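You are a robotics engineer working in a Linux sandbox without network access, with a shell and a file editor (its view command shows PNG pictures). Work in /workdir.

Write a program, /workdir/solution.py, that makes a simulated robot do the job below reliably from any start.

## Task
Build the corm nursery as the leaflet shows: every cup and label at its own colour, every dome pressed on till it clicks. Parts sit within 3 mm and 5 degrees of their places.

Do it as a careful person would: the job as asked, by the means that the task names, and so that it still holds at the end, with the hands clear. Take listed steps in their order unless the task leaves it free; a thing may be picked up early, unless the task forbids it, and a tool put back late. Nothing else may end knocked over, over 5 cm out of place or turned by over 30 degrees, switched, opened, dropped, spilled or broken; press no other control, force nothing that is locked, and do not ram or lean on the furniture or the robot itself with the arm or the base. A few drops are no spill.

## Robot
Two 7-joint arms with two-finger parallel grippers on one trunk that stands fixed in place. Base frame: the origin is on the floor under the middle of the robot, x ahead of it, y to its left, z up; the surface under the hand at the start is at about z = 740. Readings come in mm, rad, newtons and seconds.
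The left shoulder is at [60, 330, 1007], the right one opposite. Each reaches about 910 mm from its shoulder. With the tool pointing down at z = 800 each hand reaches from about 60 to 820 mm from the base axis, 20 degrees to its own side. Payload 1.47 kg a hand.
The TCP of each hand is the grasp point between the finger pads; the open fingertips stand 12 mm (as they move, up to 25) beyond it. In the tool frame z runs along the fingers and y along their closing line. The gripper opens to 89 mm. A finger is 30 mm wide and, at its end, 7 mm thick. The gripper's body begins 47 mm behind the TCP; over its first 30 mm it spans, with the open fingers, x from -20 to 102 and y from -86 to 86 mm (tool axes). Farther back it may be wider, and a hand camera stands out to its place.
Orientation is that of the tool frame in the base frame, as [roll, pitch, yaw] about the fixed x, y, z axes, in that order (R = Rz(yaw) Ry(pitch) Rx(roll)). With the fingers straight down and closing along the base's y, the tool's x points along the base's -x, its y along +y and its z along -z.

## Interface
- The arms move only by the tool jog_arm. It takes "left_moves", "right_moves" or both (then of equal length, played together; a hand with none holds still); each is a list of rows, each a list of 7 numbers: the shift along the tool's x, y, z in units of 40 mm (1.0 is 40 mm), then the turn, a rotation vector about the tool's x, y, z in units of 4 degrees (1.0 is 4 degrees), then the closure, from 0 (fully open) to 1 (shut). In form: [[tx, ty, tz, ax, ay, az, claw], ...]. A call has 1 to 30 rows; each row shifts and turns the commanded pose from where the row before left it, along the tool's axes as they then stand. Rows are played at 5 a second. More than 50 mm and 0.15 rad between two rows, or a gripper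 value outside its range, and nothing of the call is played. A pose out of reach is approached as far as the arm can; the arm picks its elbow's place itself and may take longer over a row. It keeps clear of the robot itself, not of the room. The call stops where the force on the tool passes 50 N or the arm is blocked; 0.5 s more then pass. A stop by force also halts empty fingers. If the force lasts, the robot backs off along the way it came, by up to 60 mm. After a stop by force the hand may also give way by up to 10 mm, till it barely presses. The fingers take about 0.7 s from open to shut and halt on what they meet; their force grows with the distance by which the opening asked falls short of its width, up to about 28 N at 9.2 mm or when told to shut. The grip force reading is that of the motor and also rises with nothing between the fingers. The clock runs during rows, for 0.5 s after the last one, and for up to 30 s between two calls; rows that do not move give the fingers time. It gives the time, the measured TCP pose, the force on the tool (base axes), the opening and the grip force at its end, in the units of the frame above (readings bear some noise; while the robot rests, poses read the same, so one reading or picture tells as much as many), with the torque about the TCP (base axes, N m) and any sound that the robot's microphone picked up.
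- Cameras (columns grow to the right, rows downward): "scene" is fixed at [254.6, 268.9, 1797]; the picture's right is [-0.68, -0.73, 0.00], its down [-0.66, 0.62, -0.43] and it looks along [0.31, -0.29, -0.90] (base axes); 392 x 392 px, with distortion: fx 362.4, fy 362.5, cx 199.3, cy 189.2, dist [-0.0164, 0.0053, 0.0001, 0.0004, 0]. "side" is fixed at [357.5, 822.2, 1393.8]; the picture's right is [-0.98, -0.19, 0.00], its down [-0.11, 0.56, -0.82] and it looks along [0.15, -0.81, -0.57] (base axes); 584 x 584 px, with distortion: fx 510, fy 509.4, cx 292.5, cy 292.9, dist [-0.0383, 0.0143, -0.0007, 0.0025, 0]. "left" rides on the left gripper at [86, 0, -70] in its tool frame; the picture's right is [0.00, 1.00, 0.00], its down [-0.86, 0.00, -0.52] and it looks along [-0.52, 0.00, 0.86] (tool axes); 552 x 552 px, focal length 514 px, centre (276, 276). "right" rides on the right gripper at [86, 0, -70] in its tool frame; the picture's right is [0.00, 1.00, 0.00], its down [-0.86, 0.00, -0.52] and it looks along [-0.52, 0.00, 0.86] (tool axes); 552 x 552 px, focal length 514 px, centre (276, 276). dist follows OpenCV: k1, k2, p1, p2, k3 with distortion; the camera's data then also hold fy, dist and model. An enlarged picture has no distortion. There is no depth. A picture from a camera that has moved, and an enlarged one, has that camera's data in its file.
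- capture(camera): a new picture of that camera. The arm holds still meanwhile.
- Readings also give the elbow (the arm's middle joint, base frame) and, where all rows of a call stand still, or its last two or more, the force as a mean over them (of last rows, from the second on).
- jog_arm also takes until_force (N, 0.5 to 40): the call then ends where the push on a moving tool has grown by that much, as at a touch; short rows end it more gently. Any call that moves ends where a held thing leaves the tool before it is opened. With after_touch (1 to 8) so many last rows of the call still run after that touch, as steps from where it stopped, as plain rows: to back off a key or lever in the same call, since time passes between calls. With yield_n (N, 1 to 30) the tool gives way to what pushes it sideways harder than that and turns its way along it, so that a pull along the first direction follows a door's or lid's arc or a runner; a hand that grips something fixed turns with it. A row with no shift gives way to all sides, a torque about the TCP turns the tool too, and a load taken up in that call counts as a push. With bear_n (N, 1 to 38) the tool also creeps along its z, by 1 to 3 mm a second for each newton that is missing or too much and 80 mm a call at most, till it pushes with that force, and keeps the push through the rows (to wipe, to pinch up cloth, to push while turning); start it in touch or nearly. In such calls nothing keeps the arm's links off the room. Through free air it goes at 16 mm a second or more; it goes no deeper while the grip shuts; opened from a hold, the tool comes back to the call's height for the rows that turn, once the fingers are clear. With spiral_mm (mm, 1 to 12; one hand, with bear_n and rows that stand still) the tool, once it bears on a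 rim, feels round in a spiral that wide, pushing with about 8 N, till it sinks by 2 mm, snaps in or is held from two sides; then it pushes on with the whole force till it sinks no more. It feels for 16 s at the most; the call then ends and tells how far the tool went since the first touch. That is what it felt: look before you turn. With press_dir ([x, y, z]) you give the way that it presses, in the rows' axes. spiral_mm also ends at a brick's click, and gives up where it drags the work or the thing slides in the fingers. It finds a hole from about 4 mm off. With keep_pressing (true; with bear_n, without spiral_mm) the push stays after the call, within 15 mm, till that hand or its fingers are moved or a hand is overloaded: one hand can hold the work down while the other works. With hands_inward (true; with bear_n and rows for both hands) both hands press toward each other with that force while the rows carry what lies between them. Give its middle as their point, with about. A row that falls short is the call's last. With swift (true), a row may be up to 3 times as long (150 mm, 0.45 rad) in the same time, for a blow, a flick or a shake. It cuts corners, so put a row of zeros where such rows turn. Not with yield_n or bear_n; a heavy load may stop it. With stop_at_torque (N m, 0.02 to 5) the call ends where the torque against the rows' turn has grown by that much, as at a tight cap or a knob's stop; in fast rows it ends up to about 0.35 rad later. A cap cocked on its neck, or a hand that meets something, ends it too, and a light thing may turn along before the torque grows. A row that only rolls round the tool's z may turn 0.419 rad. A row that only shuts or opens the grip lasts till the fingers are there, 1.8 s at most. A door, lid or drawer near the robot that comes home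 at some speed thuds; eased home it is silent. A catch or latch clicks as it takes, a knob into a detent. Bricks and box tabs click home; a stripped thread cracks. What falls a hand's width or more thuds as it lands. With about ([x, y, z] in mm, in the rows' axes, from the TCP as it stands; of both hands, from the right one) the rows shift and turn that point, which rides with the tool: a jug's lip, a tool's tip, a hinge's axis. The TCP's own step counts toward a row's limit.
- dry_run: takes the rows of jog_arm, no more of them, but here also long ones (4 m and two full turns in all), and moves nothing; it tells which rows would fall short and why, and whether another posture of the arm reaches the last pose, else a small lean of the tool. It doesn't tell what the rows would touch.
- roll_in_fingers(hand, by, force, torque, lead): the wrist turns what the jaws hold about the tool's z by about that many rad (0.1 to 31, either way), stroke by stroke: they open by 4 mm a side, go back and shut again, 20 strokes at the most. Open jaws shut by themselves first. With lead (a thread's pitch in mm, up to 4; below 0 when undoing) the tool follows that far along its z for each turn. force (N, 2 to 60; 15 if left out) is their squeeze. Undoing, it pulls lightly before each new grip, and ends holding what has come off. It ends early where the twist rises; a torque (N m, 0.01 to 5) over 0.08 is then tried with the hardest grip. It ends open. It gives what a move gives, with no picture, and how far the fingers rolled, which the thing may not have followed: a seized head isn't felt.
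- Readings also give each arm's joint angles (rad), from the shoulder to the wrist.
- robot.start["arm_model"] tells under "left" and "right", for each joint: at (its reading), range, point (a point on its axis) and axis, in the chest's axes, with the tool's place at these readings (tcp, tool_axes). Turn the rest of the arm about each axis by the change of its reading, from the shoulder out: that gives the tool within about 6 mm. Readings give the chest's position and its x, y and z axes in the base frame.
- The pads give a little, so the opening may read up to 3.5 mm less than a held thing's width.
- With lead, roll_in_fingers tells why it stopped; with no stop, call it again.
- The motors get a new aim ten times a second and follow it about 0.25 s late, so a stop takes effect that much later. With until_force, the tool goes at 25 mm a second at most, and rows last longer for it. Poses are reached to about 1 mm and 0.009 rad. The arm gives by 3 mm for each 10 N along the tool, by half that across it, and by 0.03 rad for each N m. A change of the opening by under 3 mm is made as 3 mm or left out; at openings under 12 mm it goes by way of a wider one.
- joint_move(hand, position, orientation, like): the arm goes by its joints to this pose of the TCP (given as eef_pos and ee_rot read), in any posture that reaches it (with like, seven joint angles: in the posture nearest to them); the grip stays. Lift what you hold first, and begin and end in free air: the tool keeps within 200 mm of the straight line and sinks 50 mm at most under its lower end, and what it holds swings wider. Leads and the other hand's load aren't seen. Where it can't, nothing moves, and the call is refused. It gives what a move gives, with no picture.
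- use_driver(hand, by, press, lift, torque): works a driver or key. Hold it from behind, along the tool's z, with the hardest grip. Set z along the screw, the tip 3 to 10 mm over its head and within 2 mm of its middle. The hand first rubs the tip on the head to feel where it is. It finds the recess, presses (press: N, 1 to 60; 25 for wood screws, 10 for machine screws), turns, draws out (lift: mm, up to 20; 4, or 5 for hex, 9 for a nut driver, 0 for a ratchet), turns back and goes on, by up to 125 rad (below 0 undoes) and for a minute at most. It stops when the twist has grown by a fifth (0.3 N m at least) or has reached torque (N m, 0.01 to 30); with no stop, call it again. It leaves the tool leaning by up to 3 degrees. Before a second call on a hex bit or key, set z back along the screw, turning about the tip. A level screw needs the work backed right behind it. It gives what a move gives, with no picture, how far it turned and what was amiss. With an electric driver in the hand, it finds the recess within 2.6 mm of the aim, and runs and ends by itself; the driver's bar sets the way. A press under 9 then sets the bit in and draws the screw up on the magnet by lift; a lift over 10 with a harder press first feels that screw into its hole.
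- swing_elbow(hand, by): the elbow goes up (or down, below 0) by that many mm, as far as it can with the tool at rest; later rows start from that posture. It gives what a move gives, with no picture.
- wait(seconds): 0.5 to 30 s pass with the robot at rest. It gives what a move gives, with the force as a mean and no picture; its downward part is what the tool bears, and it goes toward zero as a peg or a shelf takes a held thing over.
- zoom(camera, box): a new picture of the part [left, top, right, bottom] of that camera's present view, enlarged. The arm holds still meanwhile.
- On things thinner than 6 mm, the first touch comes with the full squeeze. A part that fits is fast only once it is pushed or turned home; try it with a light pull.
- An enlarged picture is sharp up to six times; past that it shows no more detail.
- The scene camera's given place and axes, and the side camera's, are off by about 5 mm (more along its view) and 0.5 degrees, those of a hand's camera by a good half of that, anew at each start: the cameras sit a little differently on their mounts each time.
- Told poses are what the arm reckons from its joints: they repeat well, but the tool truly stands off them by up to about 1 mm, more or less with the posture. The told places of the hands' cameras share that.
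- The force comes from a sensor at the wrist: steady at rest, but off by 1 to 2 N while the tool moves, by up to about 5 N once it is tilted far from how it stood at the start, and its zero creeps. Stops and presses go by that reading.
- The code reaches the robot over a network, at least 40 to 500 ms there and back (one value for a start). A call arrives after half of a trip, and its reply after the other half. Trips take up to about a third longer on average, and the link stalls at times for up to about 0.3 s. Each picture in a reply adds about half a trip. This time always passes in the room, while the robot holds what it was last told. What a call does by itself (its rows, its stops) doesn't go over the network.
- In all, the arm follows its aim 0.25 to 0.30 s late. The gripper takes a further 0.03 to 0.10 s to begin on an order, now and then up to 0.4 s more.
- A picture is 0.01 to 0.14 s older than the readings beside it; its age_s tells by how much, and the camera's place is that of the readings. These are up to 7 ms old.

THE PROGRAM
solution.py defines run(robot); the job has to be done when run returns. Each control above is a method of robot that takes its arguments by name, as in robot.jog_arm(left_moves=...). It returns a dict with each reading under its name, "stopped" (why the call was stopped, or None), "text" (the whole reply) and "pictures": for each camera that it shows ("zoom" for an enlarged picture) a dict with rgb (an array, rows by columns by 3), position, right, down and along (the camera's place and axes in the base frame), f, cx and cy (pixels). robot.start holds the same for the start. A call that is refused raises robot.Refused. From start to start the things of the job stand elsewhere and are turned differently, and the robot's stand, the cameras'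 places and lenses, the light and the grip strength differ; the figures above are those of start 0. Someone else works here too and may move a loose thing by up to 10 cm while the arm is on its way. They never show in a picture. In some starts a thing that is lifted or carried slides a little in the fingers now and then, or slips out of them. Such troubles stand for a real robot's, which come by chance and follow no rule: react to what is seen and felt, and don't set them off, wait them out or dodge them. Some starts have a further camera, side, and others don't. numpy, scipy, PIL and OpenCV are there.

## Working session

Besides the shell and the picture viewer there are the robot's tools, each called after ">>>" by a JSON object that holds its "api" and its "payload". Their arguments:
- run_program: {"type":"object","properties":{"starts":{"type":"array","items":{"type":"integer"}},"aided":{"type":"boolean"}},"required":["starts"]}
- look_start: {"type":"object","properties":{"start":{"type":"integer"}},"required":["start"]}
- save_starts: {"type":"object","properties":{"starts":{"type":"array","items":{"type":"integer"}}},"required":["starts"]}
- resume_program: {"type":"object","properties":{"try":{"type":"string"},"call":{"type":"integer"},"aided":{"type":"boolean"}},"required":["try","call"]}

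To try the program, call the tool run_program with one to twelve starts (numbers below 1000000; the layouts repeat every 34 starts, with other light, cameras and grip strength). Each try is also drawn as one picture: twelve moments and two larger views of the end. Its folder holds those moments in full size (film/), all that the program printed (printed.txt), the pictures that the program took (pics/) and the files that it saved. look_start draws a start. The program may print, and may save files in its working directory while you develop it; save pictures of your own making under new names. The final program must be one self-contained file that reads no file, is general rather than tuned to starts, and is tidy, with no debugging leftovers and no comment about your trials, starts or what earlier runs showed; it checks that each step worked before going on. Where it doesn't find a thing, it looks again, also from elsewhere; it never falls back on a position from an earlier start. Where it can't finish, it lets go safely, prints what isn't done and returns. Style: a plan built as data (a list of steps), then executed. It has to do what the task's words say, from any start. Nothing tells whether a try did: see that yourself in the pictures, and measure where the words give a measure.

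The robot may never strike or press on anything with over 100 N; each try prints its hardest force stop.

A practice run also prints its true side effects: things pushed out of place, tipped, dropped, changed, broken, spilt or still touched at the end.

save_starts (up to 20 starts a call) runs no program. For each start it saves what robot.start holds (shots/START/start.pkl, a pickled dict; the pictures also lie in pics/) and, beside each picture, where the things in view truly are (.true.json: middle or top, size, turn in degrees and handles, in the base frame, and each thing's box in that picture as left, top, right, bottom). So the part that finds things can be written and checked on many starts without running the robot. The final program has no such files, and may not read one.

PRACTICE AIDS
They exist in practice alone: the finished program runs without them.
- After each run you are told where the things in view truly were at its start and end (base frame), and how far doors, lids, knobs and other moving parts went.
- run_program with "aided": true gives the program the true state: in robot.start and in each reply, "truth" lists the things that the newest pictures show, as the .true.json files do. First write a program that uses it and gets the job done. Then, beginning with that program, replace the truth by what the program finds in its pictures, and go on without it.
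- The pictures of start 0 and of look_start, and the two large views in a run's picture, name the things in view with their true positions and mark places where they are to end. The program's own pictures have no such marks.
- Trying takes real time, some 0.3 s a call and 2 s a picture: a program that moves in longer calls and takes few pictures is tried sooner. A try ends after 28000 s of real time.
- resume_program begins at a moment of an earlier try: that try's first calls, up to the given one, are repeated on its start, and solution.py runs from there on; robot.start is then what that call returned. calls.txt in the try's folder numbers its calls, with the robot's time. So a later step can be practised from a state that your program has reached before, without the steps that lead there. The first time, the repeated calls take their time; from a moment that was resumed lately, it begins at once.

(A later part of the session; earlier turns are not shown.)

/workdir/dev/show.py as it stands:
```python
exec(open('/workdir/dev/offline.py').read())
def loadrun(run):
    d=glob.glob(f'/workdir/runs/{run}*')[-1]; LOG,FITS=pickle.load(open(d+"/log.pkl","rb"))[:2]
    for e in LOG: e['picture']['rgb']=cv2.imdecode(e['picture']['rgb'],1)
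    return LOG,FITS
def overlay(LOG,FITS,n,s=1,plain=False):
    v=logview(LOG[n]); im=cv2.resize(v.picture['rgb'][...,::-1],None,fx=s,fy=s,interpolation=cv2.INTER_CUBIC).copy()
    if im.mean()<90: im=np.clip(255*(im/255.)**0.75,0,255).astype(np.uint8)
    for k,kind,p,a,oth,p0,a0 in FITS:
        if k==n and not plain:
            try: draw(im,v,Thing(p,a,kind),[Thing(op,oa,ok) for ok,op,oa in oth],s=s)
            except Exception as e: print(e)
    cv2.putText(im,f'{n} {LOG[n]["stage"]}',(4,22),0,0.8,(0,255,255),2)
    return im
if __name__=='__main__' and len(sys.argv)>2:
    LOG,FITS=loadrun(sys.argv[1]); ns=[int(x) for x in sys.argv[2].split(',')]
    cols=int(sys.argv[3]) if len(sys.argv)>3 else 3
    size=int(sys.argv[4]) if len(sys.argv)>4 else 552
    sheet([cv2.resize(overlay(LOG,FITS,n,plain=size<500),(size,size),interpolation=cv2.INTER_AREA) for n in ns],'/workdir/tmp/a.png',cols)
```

```bash
cd /workdir && for s in 64 65 66 67 68 69 70 71; do echo "== $s"; grep -n "heard\|!!" runs/025_start$s/dbg.txt | sed 's/ off \[[^]]*\]//; s/\[-\?[0-9.]* -\?[0-9.]* -\?[0-9.]* -\?[0-9.]* .*//' | cut -c1-200 | head -24; done
```

```text
== 64
296:    t608 10r bear21 (486.3 47.6 863.1 yaw 11.5 lean 0.2) F [-5.7, -3.4, 20.5] op 15.6 ['heard: snap']
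297:    t610 3r  (479.5 50.2 861.4 yaw 11.4 lean 3.2) F [1.4, 1.8, 10.4] op 36.5 ['heard: pop, thud, thud', 'stops so far: 1, the hardest at 101 N', 'stopped in row 2 (right hand): the force on the to
== 65
309:    t700 10r bear21 (422.3 162.0 863.2 yaw 15.4 lean 1.3) F [-7.2, -7.5, 21.7] op 16.0 ['heard: snap']
332:    t741 10r bear21 (431.0 93.3 864.2 yaw 5.1 lean 0.4) F [-6.2, -5.1, 21.1] op 16.0 ['heard: snap']
333:    t744 3r  (430.5 92.9 864.4 yaw 5.2 lean 0.5) F [-0.2, 0.2, -0.7] op 33.6 ['heard: thud']
395:!! search: a cup wasn't found
429:!! search: a cup wasn't found
471:!! search: a cup wasn't found
613:!! search: a cup wasn't found
655:!! search: a cup wasn't found
697:!! search: a cup wasn't found
== 66
306:    t713 10r bear21 (529.2 -59.6 862.5 yaw 0.6 lean 0.3) F [-6.7, -3.1, 20.2] op 16.1 ['heard: snap']
318:!! pick: the fingers didn't close on the dome
370:    t874 10r bear21 (530.4 -130.2 863.2 yaw 0.3 lean 0.5) F [-6.4, -1.7, 20.1] op 16.1 ['heard: snap']
394:    t914 10r bear21 (531.0 -199.7 862.5 yaw 0.6 lean 0.2) F [-6.0, -1.7, 19.4] op 15.6 ['heard: snap']
418:    t956 10r bear21 (602.1 -58.6 862.9 yaw 0.6 lean 0.8) F [-5.9, -2.4, 20.7] op 15.6 ['heard: snap']
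441:    t994 10r bear21 (603.4 -128.3 862.6 yaw 0.6 lean 0.0) F [-7.4, -1.5, 21.7] op 16.1 ['heard: snap']
464:    t1034 10r bear21 (605.5 -199.2 863.8 yaw 0.5 lean 0.2) F [-6.8, -0.2, 20.7] op 15.6 ['heard: snap']
== 67
298:    t600 10r bear21 (517.3 0.8 862.4 yaw 0.6 lean 0.2) F [-6.2, -3.7, 21.0] op 16.0 ['heard: snap']
321:    t634 10r bear21 (516.9 -68.7 862.3 yaw 0.6 lean 0.4) F [-4.1, -2.3, 19.9] op 16.0 ['heard: snap']
344:    t669 10r bear21 (518.8 -138.2 863.4 yaw 0.5 lean 0.3) F [-5.4, -3.1, 20.8] op 15.7 ['heard: snap']
367:    t703 10r bear21 (589.4 3.5 863.1 yaw 0.3 lean 0.6) F [-5.0, -4.2, 20.7] op 15.7 ['heard: snap']
390:    t737 10r bear21 (589.9 -66.9 862.2 yaw 0.3 lean 0.1) F [-5.2, -3.3, 21.4] op 16.0 ['heard: snap']
413:    t772 10r bear21 (591.2 -136.8 862.6 yaw 0.7 lean 0.4) F [-4.9, -3.3, 20.5] op 16.0 ['heard: snap']
== 68
243:!! pick: the cup isn't where it was
301:    t693 20r  (316.0 129.3 895.5 yaw 21.2 lean 0.1) F [-0.5, 0.1, -1.2] op 0.0 ['heard: thud', 'stopped in row 7 (right hand): the held thing left the tool; the commanded pose is now the measured 
302:!! put: the right arm was stopped: stopped in row 7 (right hand): the held thing left the tool; the commanded pose is now the measured one
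399:    t956 10r bear21 (446.4 -26.1 863.4 yaw 7.0 lean 0.5) F [-6.2, -3.1, 20.6] op 15.9 ['heard: snap']
422:    t994 10r bear21 (375.3 -21.6 862.5 yaw 6.4 lean 0.7) F [-5.7, -5.1, 20.9] op 15.9 ['heard: snap']
445:    t1033 10r bear21 (305.6 -17.1 862.8 yaw 6.8 lean 0.0) F [-4.6, -4.2, 20.3] op 15.9 ['heard: snap']
468:    t1071 10r bear21 (442.5 -97.2 863.1 yaw 6.7 lean 0.9) F [-5.9, -4.6, 20.8] op 15.9 ['heard: snap']
491:    t1107 10r bear21 (372.4 -93.5 863.2 yaw 6.3 lean 0.3) F [-4.2, -3.5, 20.7] op 15.9 ['heard: snap']
515:    t1156 10r bear21 (302.1 -92.8 862.2 yaw -13.3 lean 0.7) F [-4.0, 4.4, 19.4] op 15.9 ['heard: snap']
1109:!! search: a dome wasn't found
== 69
293:    t601 10r bear21 (574.7 85.2 863.2 yaw 3.9 lean 0.6) F [-5.2, -3.5, 20.6] op 15.6 ['heard: snap']
304:!! pick: the dome isn't where it was
357:    t754 10r bear21 (507.7 105.3 863.0 yaw 4.0 lean 0.5) F [-5.7, -4.0, 19.6] op 16.0 ['heard: snap']
381:    t792 10r bear21 (439.6 125.3 862.6 yaw 13.5 lean 0.4) F [-5.8, -6.2, 20.4] op 16.0 ['heard: snap']
406:    t851 10r bear21 (557.9 13.7 863.1 yaw -6.3 lean 0.1) F [-5.1, 2.2, 20.6] op 16.0 ['heard: snap']
431:    t898 10r bear21 (484.8 36.4 863.9 yaw 3.5 lean 8.7) F [-5.4, -5.6, 20.5] op 16.0 ['heard: snap']
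454:    t936 10r bear21 (415.5 56.7 864.9 yaw 3.6 lean 14.5) F [-4.5, -7.0, 22.0] op 15.6 ['heard: snap']
== 70
88:!! put: the right arm was stopped: stopped in row 10 (right hand): the held thing left the tool; the commanded pose is now the measured one
205:!! pick: the cup isn't where it was
376:    t864 10r bear21 (377.4 -131.4 863.2 yaw 4.3 lean 0.6) F [-5.6, -5.1, 20.8] op 16.0 ['heard: snap']
400:    t914 10r bear21 (447.6 -138.2 862.8 yaw 4.4 lean 0.6) F [-6.1, -3.6, 20.6] op 16.0 ['heard: snap']
423:    t950 10r bear21 (516.9 -144.7 863.0 yaw 4.9 lean 0.9) F [-6.4, -4.6, 21.1] op 16.0 ['heard: snap']
446:    t984 10r bear21 (383.3 -59.6 862.4 yaw 4.4 lean 0.1) F [-4.9, -3.4, 20.1] op 16.0 ['heard: snap']
470:    t1029 10r bear21 (452.8 -69.0 862.4 yaw -5.6 lean 0.8) F [-4.1, 5.2, 20.8] op 16.0 ['heard: snap']
494:    t1076 10r bear21 (520.9 -72.3 865.6 yaw -5.0 lean 14.7) F [-5.6, -4.5, 20.2] op 16.0 ['heard: snap']
496:    t1080 4r  (518.9 -74.2 900.2 yaw -5.0 lean 14.2) F [-0.6, -1.0, 0.4] op 33.5 ['heard: pop']
562:    t1246 11r  (491.1 -150.1 933.6 yaw 3.5 lean 0.2) F [-0.1, -0.4, 0.4] op 16.0 ['heard: pop, pop']
567:!! put: the nursery isn't where it was
589:!! take_stock: the nursery's base or the labels' stand wasn't found
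605:!! take_stock: the nursery's base or the labels' stand wasn't found
621:!! take_stock: the nursery's base or the labels' stand wasn't found
637:!! take_stock: the nursery's base or the labels' stand wasn't found
653:!! take_stock: the nursery's base or the labels' stand wasn't found
669:!! take_stock: the nursery's base or the labels' stand wasn't found
685:!! take_stock: the nursery's base or the labels' stand wasn't found
== 71
308:    t647 10r bear21 (395.2 43.8 862.2 yaw 6.4 lean 0.3) F [-5.0, -4.2, 20.0] op 16.0 ['heard: snap']
329:    t678 11r unti4.0 (391.5 -26.9 864.5 yaw 6.9 lean 0.6) F [-0.7, -0.6, 1.1] op 16.0 ['heard: pop, thud, thud', 'touch']
331:    t684 10r bear21 (391.3 -25.6 862.0 yaw 7.0 lean 0.4) F [-5.3, -4.4, 19.9] op 16.0 ['heard: snap']
355:    t722 10r bear21 (385.8 -94.8 862.3 yaw 6.7 lean 0.0) F [-5.1, -4.3, 20.0] op 16.0 ['heard: snap']
378:    t758 10r bear21 (465.9 41.4 862.4 yaw 6.6 lean 0.4) F [-4.3, -5.0, 21.5] op 16.0 ['heard: snap']
401:    t806 10r bear21 (462.7 -28.8 862.6 yaw 6.5 lean 0.2) F [-6.3, -5.1, 20.7] op 16.0 ['heard: snap']
424:    t843 10r bear21 (455.6 -98.4 866.1 yaw -13.6 lean 15.0) F [-6.2, -5.1, 20.6] op 16.0 ['heard: snap']
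```

```bash
cd /workdir && tail -42 runs/025_start64/dbg.txt | cut -c1-330; cat runs/025_start64/printed.txt; tail -8 runs/025_start64/calls.txt | cut -c1-300
```

```text
  look 70 left (509.1 30.4 901.7 yaw -33.6 lean 0.2) q[0.2 0.3 0.4 1.9 -0.1 1.0 0.1]
    fit v67+ cup (487.7 45.7 752.5 yaw -88.3 lean 0.5) d [ 0.2  0.7 -0.5] r [0.5 0.1 0. ] m 0.21
    DOES NOT HOLD
    t737 17r  (484.8 43.6 945.3 yaw -108.6 lean 11.8) off [ 0.2  0.5 -0.2] F [1.2, -0.8, -0.2] op 88.7 ['stops so far: 1, the hardest at 101 N'][-0.0 0.2 0.6 2.0 0.1 1.0 -1.4]
  look 71 left (484.8 43.6 945.3 yaw -108.6 lean 11.8) q[-0.0 0.2 0.6 2.0 0.1 1.0 -1.4]
    t742 18r  (456.6 64.8 940.6 yaw -34.0 lean 30.0) off [ 0.2 -0.3  0.3] F [0.5, -1.1, -0.2] op 88.7 ['stops so far: 1, the hardest at 101 N'][-0.1 -0.3 0.7 2.5 0.5 0.3 -0.4]
  look 72 left (456.6 64.8 940.6 yaw -34.0 lean 30.0) q[-0.1 -0.3 0.7 2.5 0.5 0.3 -0.4]
    t746 18r  (487.2 47.2 945.3 yaw 41.4 lean 11.9) off [-0.3 -0.1 -0.2] F [1.0, -1.4, 0.1] op 88.7 ['stops so far: 1, the hardest at 101 N'][-1.3 -0.5 1.8 2.0 0.3 1.0 1.1]
  look 73 left (487.2 47.2 945.3 yaw 41.4 lean 11.9) q[-1.3 -0.5 1.8 2.0 0.3 1.0 1.1]
    t751 17r  (508.9 30.5 942.1 yaw -33.6 lean 0.2) off [ 0.3  0.4 -0.2] F [1.1, -0.5, -0.2] op 88.7 ['stops so far: 1, the hardest at 101 N'][-1.7 -0.4 2.2 1.8 0.4 1.1 -0.2]
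  look 74 left (508.9 30.5 942.1 yaw -33.6 lean 0.2) q[-1.7 -0.4 2.2 1.8 0.4 1.1 -0.2]
    fit v71+ dome (486.9 45.2 794.5 yaw -88.3 lean 1.4) d [0.1 0.3 0.5] r [ 0.5 -1.3  0. ] m 0.17
    DOES NOT HOLD
search ['cup', 'white']
   hints [(502, -222, 762, 0.54), (524, 54, 804, 0.25)]
    t757 5r  (508.9 30.6 1020.3 yaw -33.6 lean 0.2) off [0.2 0.3 0.3] F [0.6, -1.0, -0.1] op 88.7 ['stops so far: 1, the hardest at 101 N'][-1.7 -0.3 2.2 1.6 0.3 1.3 -0.2]
posture left [-1.7 -0.3 2.2 1.6 0.3 1.3 -0.2] -> [-0.6 0.3 0.0 1.3 -0.0 1.6 -0.2] True None
    t762 6r  (520.1 620.6 1110.0 yaw 20.0 lean 0.0) off [0.1 0.6 0. ] F [0.6, -1.1, -0.1] op 88.7 ['stops so far: 1, the hardest at 101 N'][-0.6 0.3 0.0 1.3 -0.0 1.6 -0.2]
    t764 3r  (520.2 -619.8 1109.8 yaw -19.9 lean 0.1) off [ 0.2  0.2 -0.2] F [-0.3, 0.3, 0.3] op 88.7 ['stops so far: 1, the hardest at 101 N'][-0.5 0.3 -0.0 1.3 0.0 1.6 -0.2]
    t769 9r  (504.4 -227.6 893.2 yaw -61.1 lean 11.9) off [-0.4 -0.4  0.3] F [0.2, 0.2, 0.2] op 88.7 ['stops so far: 1, the hardest at 101 N'][0.3 0.0 0.0 2.3 -0.3 0.8 1.6]
  look 75 right (504.4 -227.6 893.2 yaw -61.1 lean 11.9) q[0.3 0.0 0.0 2.3 -0.3 0.8 1.6]
    t774 17r  (480.7 -227.8 891.3 yaw 13.7 lean 24.2) off [-0.5 -0.7  0. ] F [0.1, 0.2, 0.1] op 88.7 ['stops so far: 1, the hardest at 101 N'][0.5 -0.2 -0.3 2.7 -0.2 0.3 0.1]
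  look 76 right (480.7 -227.8 891.3 yaw 13.7 lean 24.2) q[0.5 -0.2 -0.3 2.7 -0.2 0.3 0.1]
    t778 17r  (502.1 -216.3 893.2 yaw 88.5 lean 12.0) off [-0.  -0.2  0.3] F [-0.4, 0.2, 0.1] op 88.7 ['stops so far: 1, the hardest at 101 N'][0.8 0.0 -0.6 2.3 0.3 0.8 -1.6]
  look 77 right (502.1 -216.3 893.2 yaw 88.5 lean 12.0) q[0.8 0.0 -0.6 2.3 0.3 0.8 -1.6]
    t783 17r  (533.8 -213.9 889.2 yaw 13.6 lean 0.2) off [-0.3  0.3  0.4] F [-0.5, 0.3, -0.1] op 88.7 ['stops so far: 1, the hardest at 101 N'][0.9 0.2 -0.7 2.1 0.2 0.9 -0.1]
  look 78 right (533.8 -213.9 889.2 yaw 13.6 lean 0.2) q[0.9 0.2 -0.7 2.1 0.2 0.9 -0.1]
   hints [(502, -222, 762, 0.52)]
   pose from [ 502. -222.  762.] 18s
    fit v75+ cup (502.0 -222.0 762.0 yaw 0.0 lean 0.0) d [0. 0. 0.] r [0. 0. 0.] m 0.00
    t805 7r  (534.0 -214.6 1020.0 yaw 13.6 lean 0.2) off [ 0.  -0.5  0. ] F [-0.3, 0.2, 0.1] op 88.7 ['stops so far: 1, the hardest at 101 N'][1.0 0.0 -0.7 1.8 0.0 1.3 -0.0]
    t810 6r  (520.5 -619.2 1109.4 yaw -19.9 lean 0.1) off [ 0.5  0.8 -0.6] F [-0.6, 0.2, 0.4] op 88.7 ['stops so far: 1, the hardest at 101 N'][-0.6 0.3 -0.0 1.3 0.0 1.6 -0.2]
    t811 3r  (520.0 620.3 1110.2 yaw 20.0 lean 0.0) off [-0.   0.1  0.2] F [0.8, -0.7, -0.1] op 88.7 ['stops so far: 1, the hardest at 101 N'][-0.6 0.3 0.0 1.3 -0.0 1.6 -0.2]
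    t816 8r  (523.5 48.9 935.2 yaw -105.8 lean 11.8) off [1.1 0.6 0.3] F [0.8, -0.9, 0.0] op 88.7 ['stops so far: 1, the hardest at 101 N'][0.4 0.2 0.1 1.9 0.2 1.0 -1.5]
  look 79 left (523.5 48.9 935.2 yaw -105.8 lean 11.8) q[0.4 0.2 0.1 1.9 0.2 1.0 -1.5]
    t821 18r  (494.6 71.9 930.3 yaw -30.4 lean 29.9) off [ 0.5  0.1 -0. ] F [1.1, -1.2, 0.2] op 88.7 ['stops so far: 1, the hardest at 101 N'][0.3 -0.1 0.2 2.5 0.0 0.2 -0.0]
  look 80 left (494.6 71.9 930.3 yaw -30.4 lean 29.9) q[0.3 -0.1 0.2 2.5 0.0 0.2 -0.0]
    t826 18r  (528.6 58.5 935.0 yaw 44.4 lean 12.3) off [0.4 0.4 0.1] F [0.7, -1.0, -0.2] op 88.7 ['stops so far: 1, the hardest at 101 N'][0.3 0.2 0.3 1.9 -0.3 1.0 1.6]
  look 81 left (528.6 58.5 935.0 yaw 44.4 lean 12.3) q[0.3 0.2 0.3 1.9 -0.3 1.0 1.6]
    t830 17r  (552.7 37.8 931.1 yaw -30.6 lean 0.2) off [0.3 0.7 0.3] F [1.0, -1.0, 0.2] op 88.7 ['stops so far: 1, the hardest at 101 N'][0.1 0.4 0.5 1.7 -0.2 1.1 0.1]
  look 82 left (552.7 37.8 931.1 yaw -30.6 lean 0.2) q[0.1 0.4 0.5 1.7 -0.2 1.1 0.1]
   hints [(524, 56, 804, 0.36)]
dome on white cup 1: the right arm fell short
379 815.9 s jog_arm
380 816.1 s capture
381 820.7 s jog_arm
382 820.9 s capture
383 825.5 s jog_arm
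384 825.8 s capture
385 830.2 s jog_arm
386 830.4 s capture
```

```bash
cd /workdir && for d in runs/0*; do [ -f $d/dbg.txt ] && n=$(grep -c "heard: snap" $d/dbg.txt) && [ $n -gt 0 ] && echo "$d snaps $n pops $(grep -c 'pop' $d/dbg.txt) $(grep 'heard: snap' $d/dbg.txt | grep -o 'bear[0-9]*\|F \[[^]]*\]' | head -4 | tr '\n' ' ')"; done; sed -n 284,300p runs/025_start64/dbg.txt | cut -c1-400; echo; sed -n 322,336p runs/025_start65/dbg.txt | cut -c1-200; echo; sed -n 484,498p runs/025_start70/dbg.txt | cut -c1-200;  echo; sed -n 320,334p runs/025_start71/dbg.txt | cut -c1-200
```

```text
runs/015_start41 snaps 6 pops 0 bear F [-9.0, -5.7, 29.6] bear F [-11.1, -6.4, 30.2] 
runs/015_start42 snaps 3 pops 0 bear F [-8.1, -5.9, 28.7] bear F [-10.3, -6.8, 30.0] 
runs/015_start8 snaps 1 pops 0 bear F [-9.6, -7.3, 29.5] 
runs/016_start46 snaps 6 pops 0 bear F [-5.5, -4.1, 19.2] bear F [-3.7, -3.7, 19.6] 
runs/017_start43 snaps 6 pops 0 bear21 F [-6.1, -3.5, 19.9] bear21 F [-6.0, -4.9, 20.6] 
runs/019_start45 snaps 6 pops 0 bear21 F [-4.4, -3.0, 21.3] bear21 F [-3.5, -3.7, 21.2] 
runs/020_start52 snaps 6 pops 0 bear21 F [-6.6, -3.7, 20.7] bear21 F [-4.4, -5.1, 20.6] 
runs/020_start54 snaps 1 pops 0 bear21 F [-5.5, -3.4, 19.9] 
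runs/021_start52 snaps 6 pops 0 bear21 F [-5.4, -4.2, 20.4] bear21 F [-5.9, -4.6, 19.3] 
runs/021_start53 snaps 5 pops 0 bear21 F [-5.4, -3.9, 20.4] bear21 F [-5.2, -4.5, 21.0] 
runs/021_start55 snaps 5 pops 1 bear21 F [-5.5, -4.1, 20.4] bear21 F [-7.0, -4.6, 20.0] 
runs/025_start64 snaps 1 pops 1 bear21 F [-5.7, -3.4, 20.5] 
runs/025_start65 snaps 2 pops 0 bear21 F [-7.2, -7.5, 21.7] bear21 F [-6.2, -5.1, 21.1] 
runs/025_start66 snaps 6 pops 0 bear21 F [-6.7, -3.1, 20.2] bear21 F [-6.4, -1.7, 20.1] 
runs/025_start67 snaps 6 pops 0 bear21 F [-6.2, -3.7, 21.0] bear21 F [-4.1, -2.3, 19.9] 
runs/025_start68 snaps 6 pops 0 bear21 F [-6.2, -3.1, 20.6] bear21 F [-5.7, -5.1, 20.9] 
runs/025_start69 snaps 6 pops 0 bear21 F [-5.2, -3.5, 20.6] bear21 F [-5.7, -4.0, 19.6] 
runs/025_start70 snaps 6 pops 2 bear21 F [-5.6, -5.1, 20.8] bear21 F [-6.1, -3.6, 20.6] 
runs/025_start71 snaps 6 pops 1 bear21 F [-5.0, -4.2, 20.0] bear21 F [-5.3, -4.4, 19.9] 
    t588 3r  (641.9 -349.9 809.5 yaw 0.2 lean 0.1) off [-0.3  0.1  0.5] F [0.0, 0.3, 0.7] op 15.6 
put 
  look 54 right (462.4 42.0 909.3 yaw 11.5 lean 0.0) q[0.5 0.3 0.3 1.8 -0.1 1.0 0.6]
    fit v54 dome (462.6 42.9 839.7 yaw 11.3 lean 0.7) d [ 0.3 -0.7  0.1] r [ 0.5  0.4 -0. ] m 0.58
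    fit v54 dome (462.1 42.7 837.6 yaw 11.3 lean 2.1) d [ 0.4 -0.7 -0.7] r [ 0.4 -0.6  0. ] m 0.57
    fit v54 deck (521.6 -2.6 777.0 yaw -88.5 lean 0.0) d [ 0.2  0.2 -0. ] r [-0.  -0.  -0.1] m 0.88
    fit v54 cup (484.8 46.0 753.0 yaw -0.0 lean 0.0) d [ 0.5 -0.4 -0. ] r [ 0.  0. -0.] m 0.86
    t596 3r  (484.6 45.5 908.8 yaw 11.5 lean 0.8) off [-0.4 -0.4 -0. ] F [-0.3, 0.0, 0.2] op 15.6 
    t598 7r unti5.0 (484.5 45.9 877.7 yaw 11.5 lean 0.8) off [-0.4  0.1  0.2] F [0.0, 0.3, 0.3] op 15.6 
    t600 3r  (484.6 45.9 877.8 yaw 11.5 lean 0.8) off [-0.8 -0.   0.2] F [-0.2, 0.1, 0.2] op 15.6 
    t602 11r unti4.0 (485.5 45.9 864.6 yaw 11.5 lean 0.5) off [ 0.4 -0.   7.9] F [-0.1, 0.6, 0.7] op 15.6 ['touch']
    t605 10r bear10 (485.9 46.4 864.2 yaw 11.5 lean 0.3) off [ 0.4  0.5 -0.4] F [-2.7, -0.8, 9.5] op 15.6 
    t608 10r bear21 (486.3 47.6 863.1 yaw 11.5 lean 0.2) off [0.8 1.7 4.8] F [-5.7, -3.4, 20.5] op 15.6 ['heard: snap'][0.5 0.5 0.3 1.8 -0.1 0.9 0.6]
    t610 3r  (479.5 50.2 861.4 yaw 11.4 lean 3.2) off [-6.   4.3 11. ] F [1.4, 1.8, 10.4] op 36.5 ['heard: pop, thud, thud', 'stops so far: 1, the hardest at 101 N', 'stopped in row 2 (right hand): the force on the tool passed its limit at 101 N (the readings are from after the stop); the commanded pose is now the measured one'][0.5 0.5 0.3 1.7 -0.2 1.0 0.6]
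    t612 4r  (475.0 49.0 883.8 yaw 11.3 lean 5.0) off [ -4.5  -1.2 -12.6] F [0.0, 0.3, 0.0] op 34.4 ['stops so far: 1, the hardest at 101 N'][0.5 0.5 0.3 1.7 -0.1 1.1 0.6]
    t614 3r  (480.5 50.7 895.5 yaw 11.3 lean 5.0) off [ 1.   0.5 -0.9] F [-0.2, 0.0, -0.1] op 34.4 ['stops so far: 1, the hardest at 101 N'][0.5 0.5 0.3 1.6 -0.1 1.2 0.6]
empty_hands 

  look 58 right (406.2 88.0 908.7 yaw 5.1 lean 0.2) q[0.7 0.3 0.2 1.8 -0.1 1.0 0.8]
    fit v58 dome (404.6 87.5 837.4 yaw 5.2 lean 0.5) d [-0.5  0.1  1.5] r [ 0.   0.5 -0. ] m 0.66
    fit v58 dome (404.3 87.3 835.4 yaw 5.2 lean 2.0) d [ 1.   0.2 -0.5] r [-0.   0.8 -0. ] m 0.71
    fit v58 deck (461.5 114.4 777.0 yaw -84.8 lean 0.0) d [-0.3 -0.2 -0. ] r [ 0. -0. -0.] m 0.90
    fit v58 cup (428.3 91.4 753.0 yaw 0.0 lean 0.0) d [ 0.8  0.1 -0. ] r [-0. -0.  0.] m 0.65
    t729 3r  (431.0 91.9 908.9 yaw 5.1 lean 0.6) off [0.6 0.3 0.1] F [-0.7, 0.2, -0.6] op 15.7 
    t731 6r unti5.0 (430.7 91.3 879.1 yaw 5.1 lean 0.6) off [ 0.  -0.4 -0.2] F [-0.2, 0.0, -0.2] op 16.0 
    t733 3r  (430.6 91.3 879.5 yaw 5.1 lean 0.6) off [ 0.3 -0.5  0.2] F [-0.4, -0.1, -0.3] op 16.0 
    t735 11r unti4.0 (430.2 92.3 868.6 yaw 5.1 lean 0.6) off [-0.2  0.7 10.2] F [-0.6, 0.1, -0.8] op 16.0 ['touch']
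    t738 10r bear10 (430.9 93.3 864.7 yaw 5.1 lean 0.4) off [ 0.7  1.  -3.9] F [-2.6, -1.9, 9.1] op 16.0 
    t741 10r bear21 (431.0 93.3 864.2 yaw 5.1 lean 0.4) off [0.8 1.  5.1] F [-6.2, -5.1, 21.1] op 16.0 ['heard: snap'][0.7 0.4 0.2 1.8 -0.1 0.9 0.8]
    t744 3r  (430.5 92.9 864.4 yaw 5.2 lean 0.5) off [ 0.3  0.6 13.3] F [-0.2, 0.2, -0.7] op 33.6 ['heard: thud'][0.7 0.4 0.2 1.8 -0.1 0.9 0.8]
  look 59 right (429.9 91.7 908.0 yaw 5.1 lean 0.3) q[0.7 0.4 0.2 1.7 -0.1 1.0 0.8]
    fit v59 dome (427.5 93.5 794.0 yaw -84.8 lean 0.5) d [ 0.   0.3 -0. ] r [-0.4 -0.3 -0. ] m 0.27
    DOES NOT HOLD

  look 99 right (494.9 -72.4 937.1 yaw -4.9 lean 13.9) q[0.4 0.0 0.2 2.2 -0.2 0.8 0.8]
    fit v99 dome (498.1 -72.5 865.3 yaw -15.1 lean 0.1) d [ 0.2  0.2 -0.1] r [-0.2  0.2 -0. ] m 0.85
    fit v99 dome (498.1 -72.5 865.3 yaw -15.1 lean 0.1) d [ 0.2  0.2 -0.1] r [-0.2  0.2 -0. ] m 0.85
    fit v99 deck (428.4 -101.7 777.0 yaw -5.4 lean 0.0) d [0.4 0.2 0. ] r [ 0.  -0.  -0.1] m 0.80
    fit v99 cup (521.9 -74.1 753.0 yaw 0.0 lean 0.0) d [ 0.5  0.3 -0. ] r [-0.  0.  0.] m 0.62
    t1063 3r  (518.2 -74.5 937.2 yaw -4.9 lean 13.9) off [-0.4 -0.5  0.9] F [0.0, -0.4, 0.6] op 16.0 
    t1066 12r unti5.0 (518.5 -74.1 880.6 yaw -4.9 lean 13.9) off [0.  0.1 0.5] F [0.0, -0.6, 0.6] op 16.0 
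    t1068 3r  (518.7 -74.0 879.8 yaw -4.9 lean 13.9) off [-0. -0.  0.] F [0.3, -1.0, 0.3] op 16.0 
    t1070 11r unti4.0 (519.7 -73.8 866.8 yaw -4.9 lean 13.9) off [1.  0.2 8. ] F [0.2, -0.9, 1.3] op 16.0 ['touch']
    t1073 10r bear10 (520.0 -73.5 866.5 yaw -4.9 lean 14.2) off [ 0.3  0.3 -0.3] F [-2.3, -1.8, 9.3] op 16.0 
    t1076 10r bear21 (520.9 -72.3 865.6 yaw -5.0 lean 14.7) off [1.2 1.5 4.9] F [-5.6, -4.5, 20.2] op 16.0 ['heard: snap'][0.4 0.2 0.2 2.2 -0.3 0.6 0.9]
    t1078 3r  (520.1 -72.8 865.9 yaw -5.0 lean 14.7) off [ 0.4  1.  12.8] F [0.1, -0.8, 0.5] op 33.5 
    t1080 4r  (518.9 -74.2 900.2 yaw -5.0 lean 14.2) off [-0.8 -0.4 -0.7] F [-0.6, -1.0, 0.4] op 33.5 ['heard: pop'][0.4 0.1 0.2 2.1 -0.3 0.7 0.8]
  look 100 right (518.8 -74.2 910.0 yaw -5.0 lean 14.1) q[0.4 0.1 0.2 2.1 -0.3 0.7 0.8]
    fit v100 dome (522.6 -76.1 793.8 yaw -5.4 lean 0.7) d [ 0.1 -0.2 -0.2] r [-0.7 -0.4 -0. ] m 0.24

put 
  look 61 right (366.4 -30.7 907.5 yaw 6.9 lean 0.2) q[0.2 -0.1 0.6 2.3 0.1 0.9 0.6]
    fit v61 dome (365.5 -29.8 838.2 yaw 6.7 lean 1.0) d [ 0.1 -0.8  0.4] r [0.5 0.4 0. ] m 0.62
    fit v61 dome (365.2 -29.9 836.2 yaw 6.7 lean 2.4) d [ 0.3 -0.7 -0.6] r [ 0.5 -0.6  0. ] m 0.59
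    fit v61 deck (425.3 -8.9 777.0 yaw -93.4 lean 0.0) d [-0.1 -0.1  0. ] r [ 0.   0.  -0.2] m 0.93
    fit v61 cup (388.9 -26.9 753.0 yaw -0.0 lean 0.0) d [ 0.7 -0.1 -0. ] r [ 0.  0. -0.] m 0.82
    t672 3r  (390.3 -26.6 907.4 yaw 6.9 lean 0.7) off [-0.2  0.3 -0.4] F [-0.6, -0.5, -0.2] op 16.0 
    t674 7r unti5.0 (390.0 -27.0 876.6 yaw 6.9 lean 0.8) off [-0.4 -0.2 -0.5] F [-0.4, -0.5, -0.2] op 16.0 
    t676 3r  (390.7 -27.7 876.5 yaw 6.9 lean 0.8) off [-0.1 -0.9 -0.8] F [-0.4, -0.5, 0.1] op 16.0 
    t678 11r unti4.0 (391.5 -26.9 864.5 yaw 6.9 lean 0.6) off [0.7 0.3 8.5] F [-0.7, -0.6, 1.1] op 16.0 ['heard: pop, thud, thud', 'touch'][0.2 0.1 0.6 2.3 -0.1 0.8 0.7]
    t681 10r bear10 (391.7 -26.3 863.8 yaw 7.0 lean 0.4) off [ 0.2  0.6 -0.7] F [-2.2, -1.7, 10.0] op 16.0 
    t684 10r bear21 (391.3 -25.6 862.0 yaw 7.0 lean 0.4) off [-0.2  1.3  4.4] F [-5.3, -4.4, 19.9] op 16.0 ['heard: snap'][0.2 0.1 0.6 2.3 -0.1 0.8 0.7]
    t686 3r  (390.8 -25.8 862.3 yaw 7.0 lean 0.4) off [-0.7  1.1 12.6] F [-0.5, -0.6, 0.1] op 33.5 
    t689 3r  (391.4 -26.3 896.9 yaw 7.0 lean 0.8) off [-0.1  0.6 -0.4] F [-0.5, -0.6, 0.1] op 33.5 
  look 62 right (390.9 -26.7 907.8 yaw 7.0 lean 0.7) q[0.2 0.0 0.6 2.2 -0.0 0.9 0.6]
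```

View /workdir/runs/025_start71/film.png

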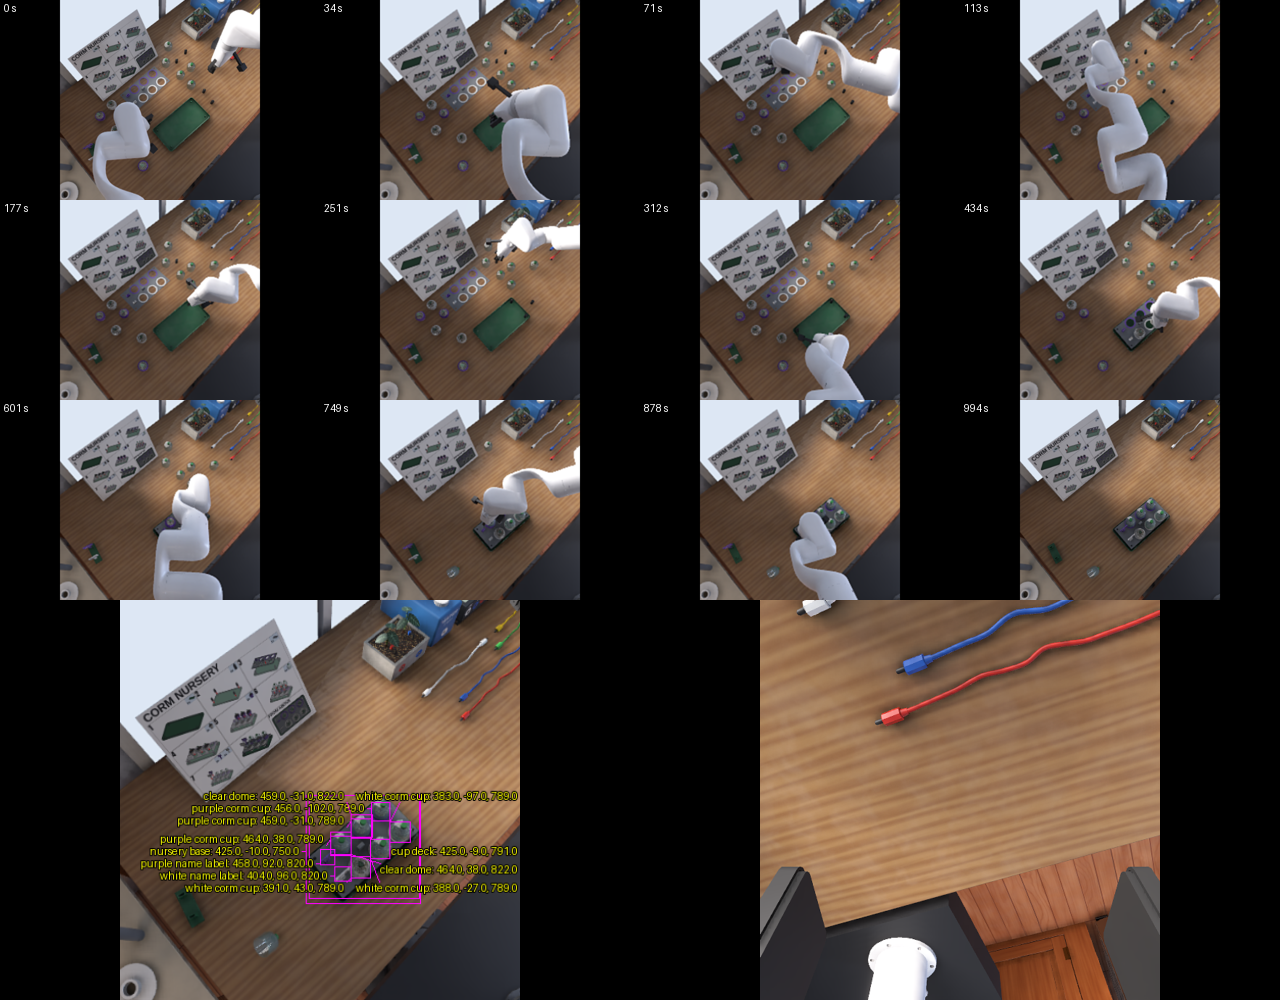

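```bash
cd /workdir && grep -n " 60[0-9]\.[0-9] s\| 61[0-2]\.[0-9] s" runs/025_start64/calls.txt; grep -n " 7[34][0-9]\.[0-9] s" runs/025_start65/calls.txt;  grep -n " 6[678][0-9]\.[0-9] s" runs/025_start71/calls.txt; head -c 900 shots/0/pics/000_scene.true.json; echo; tail -28 runs/025_start71/dbg.txt | grep -v "^    t" | cut -c1-150; ls dev; python3 dev/show.py 025_start65 58,59,68,69,70,71 3 499
```

```text
285:285 602.4 s jog_arm
286:286 605.1 s jog_arm
287:287 608.0 s jog_arm
288:288 610.0 s jog_arm
289:289 612.2 s jog_arm
313:313 731.2 s jog_arm
314:314 732.8 s jog_arm
315:315 735.4 s jog_arm
316:316 738.3 s jog_arm
317:317 741.2 s jog_arm
318:318 743.9 s jog_arm
319:319 745.7 s jog_arm
320:320 747.8 s jog_arm
321:321 748.4 s capture
313:313 660.7 s jog_arm
314:314 663.3 s jog_arm
315:315 665.0 s jog_arm
316:316 670.4 s jog_arm
317:317 670.6 s capture
318:318 672.4 s jog_arm
319:319 674.5 s jog_arm
320:320 675.9 s jog_arm
321:321 678.4 s jog_arm
322:322 681.1 s jog_arm
323:323 683.8 s jog_arm
324:324 686.2 s jog_arm
325:325 687.7 s jog_arm
326:326 689.0 s jog_arm
{"time_s": 0.0, "things": [{"name": "nursery base", "centre": [390.0, -61.0, 750.0], "size": [284.0, 150.0, 20.0], "yaw": -3.0, "tilt": 0, "foot_top_z": [740.0, 760.0], "box": [220, 194, 300, 294]}, {"name": "deck leg", "centre": [612.0, -316.0, 760.0], "size": [16.0, 16.0, 40.0], "yaw": 52.0, "tilt": 0, "foot_top_z": [740.0, 780.0], "box": [251, 141, 257, 150]}, {"name": "deck leg", "centre": [356.0, -342.0, 760.0], "size": [16.0, 16.0, 40.0], "yaw": -97.0, "tilt": 0, "foot_top_z": [740.0, 780.0], "box": [314, 187, 322, 195]}, {"name": "deck leg", "centre": [817.0, -291.0, 760.0], "size": [16.0, 16.0, 40.0], "yaw": -166.0, "tilt": 0, "foot_top_z": [740.0, 780.0], "box": [205, 109, 209, 118]}, {"name": "deck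 leg", "centre": [822.0, -239.0, 760.0], "size": [16.0, 16.0, 40.0], "yaw": 107.0, "tilt": 0, "foot_top_z": [740.0, 780.0], "box": [193, 116, 198, 125]}, {"name": "cup deck", "centre"
  look 82 right (383.3 -46.8 998.6 yaw 40.9 lean 35.9) q[0.8 -0.5 -0.1 2.7 -0.2 0.3 0.1]
  look 83 right (408.1 24.8 1002.5 yaw 116.5 lean 12.0) q[1.4 0.0 -0.7 1.9 0.2 1.1 -1.4]
  look 84 right (489.2 46.3 988.9 yaw 41.4 lean 0.1) q[1.4 0.5 -0.8 1.5 0.3 1.3 -0.2]
    fit v81+ deck (424.7 -8.2 777.0 yaw -93.3 lean 0.0) d [ 0.1 -0.3  0. ] r [ 0.  -0.  -0.3] m 0.73
    fit v81+ deck (424.7 -8.2 777.3 yaw -93.3 lean 0.1) d [0.  0.  0.3] r [ 0.  -0.1 -0. ] m 0.73
    fit v81+ cup (390.9 42.9 752.9 yaw -93.3 lean 0.7) d [ 0.2 -0.8 -0.1] r [-0.7  0.3 -0. ] m 0.78
    fit v81+ cup (388.4 -26.8 752.9 yaw -93.3 lean 0.6) d [-0.2  0.3 -0.1] r [-0.4 -0.5  0. ] m 0.51
    fit v81+ cup (383.0 -95.6 753.1 yaw -93.3 lean 0.1) d [-0.6  0.4  0.1] r [ 0.1 -0.  -0. ] m 0.51
    fit v81+ cup (463.5 39.0 752.3 yaw -93.3 lean 0.4) d [-0.  -0.6 -0.7] r [-0.3  0.3 -0. ] m 0.43
    fit v81+ cup (458.8 -30.1 752.1 yaw -93.3 lean 0.1) d [-0.   0.2 -0.9] r [-0.1 -0.1 -0. ] m 0.47
    fit v81+ cup (456.6 -100.7 752.0 yaw -93.3 lean 0.6) d [-0.2 -0.5 -1. ] r [ 0.6 -0.1 -0. ] m 0.43
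    fit v81+ dome (393.9 43.9 794.3 yaw -93.3 lean 1.0) d [0.2 0.1 0.3] r [ 0.  1. -0.] m 0.29
    DOES NOT HOLD
    fit v81+ dome (388.2 -26.3 794.4 yaw -93.3 lean 0.8) d [ 0.6 -0.2  0.4] r [ 0.1 -0.8 -0. ] m 0.72
    fit v81+ dome (382.9 -95.3 794.5 yaw -93.3 lean 0.4) d [0.  0.  0.5] r [ 0.4  0.  -0. ] m 0.64
    fit v81+ dome (463.5 39.2 794.1 yaw -93.3 lean 0.3) d [-0.   0.3  0.1] r [-0.1  0.3 -0. ] m 0.78
    fit v81+ dome (458.8 -29.8 794.3 yaw -93.3 lean 0.4) d [-0.1  0.5  0.3] r [ 0.4  0.1 -0. ] m 0.79
    fit v81+ dome (455.8 -100.5 794.1 yaw -93.3 lean 0.3) d [0.3 0.3 0.1] r [ 0.3 -0.  -0. ] m 0.74
    fit v81+ label (403.1 96.2 780.5 yaw -93.3 lean 0.1) d [-0.1 -0.  -0.5] r [-0.1 -0.1 -0. ] m 0.76
    fit v81+ label (458.6 93.1 780.7 yaw -93.3 lean 1.5) d [ 1.8 -0.6 -0.3] r [-0.1 -1.5 -0. ] m 0.69
  look 85 left (390.8 41.7 944.9 yaw -115.7 lean 12.0) q[0.4 -0.1 0.2 2.2 0.3 1.0 -1.6]
  look 86 left (366.1 66.2 939.3 yaw -40.8 lean 30.2) q[0.3 -0.5 0.4 2.8 0.5 0.3 -0.4]
  look 87 left (394.1 44.8 945.5 yaw 34.2 lean 12.2) q[-0.6 -0.4 1.3 2.2 0.3 1.0 1.1]
  look 88 left (412.5 26.1 942.3 yaw -40.4 lean 0.2) q[-0.4 0.0 1.1 2.1 -0.0 1.0 0.0]
    fit v85+ dome (391.5 42.6 794.6 yaw -93.3 lean 0.5) d [-0.2  0.2  0.6] r [0.2 0.4 0. ] m 0.42
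empty_hands 
after.sh
build.sh
debug.py
drops.py
ed.py
edge0.py
grid.py
lib0.py
m1.py
m2.py
offline.py
post.py
reach.py
replay.py
sheet.py
show.py
stats.py
t1.py
t10.py
t11.py
t12.py
t13.py
t14.py
t15.py
t16.py
t17.py
t18.py
t19.py
t2.py
t20.py
t21.py
t22.py
t23.py
t24.py
t25.py
t3.py
t4.py
t5.py
t6.py
t7.py
t8.py
t9.py
t_survey.py
```

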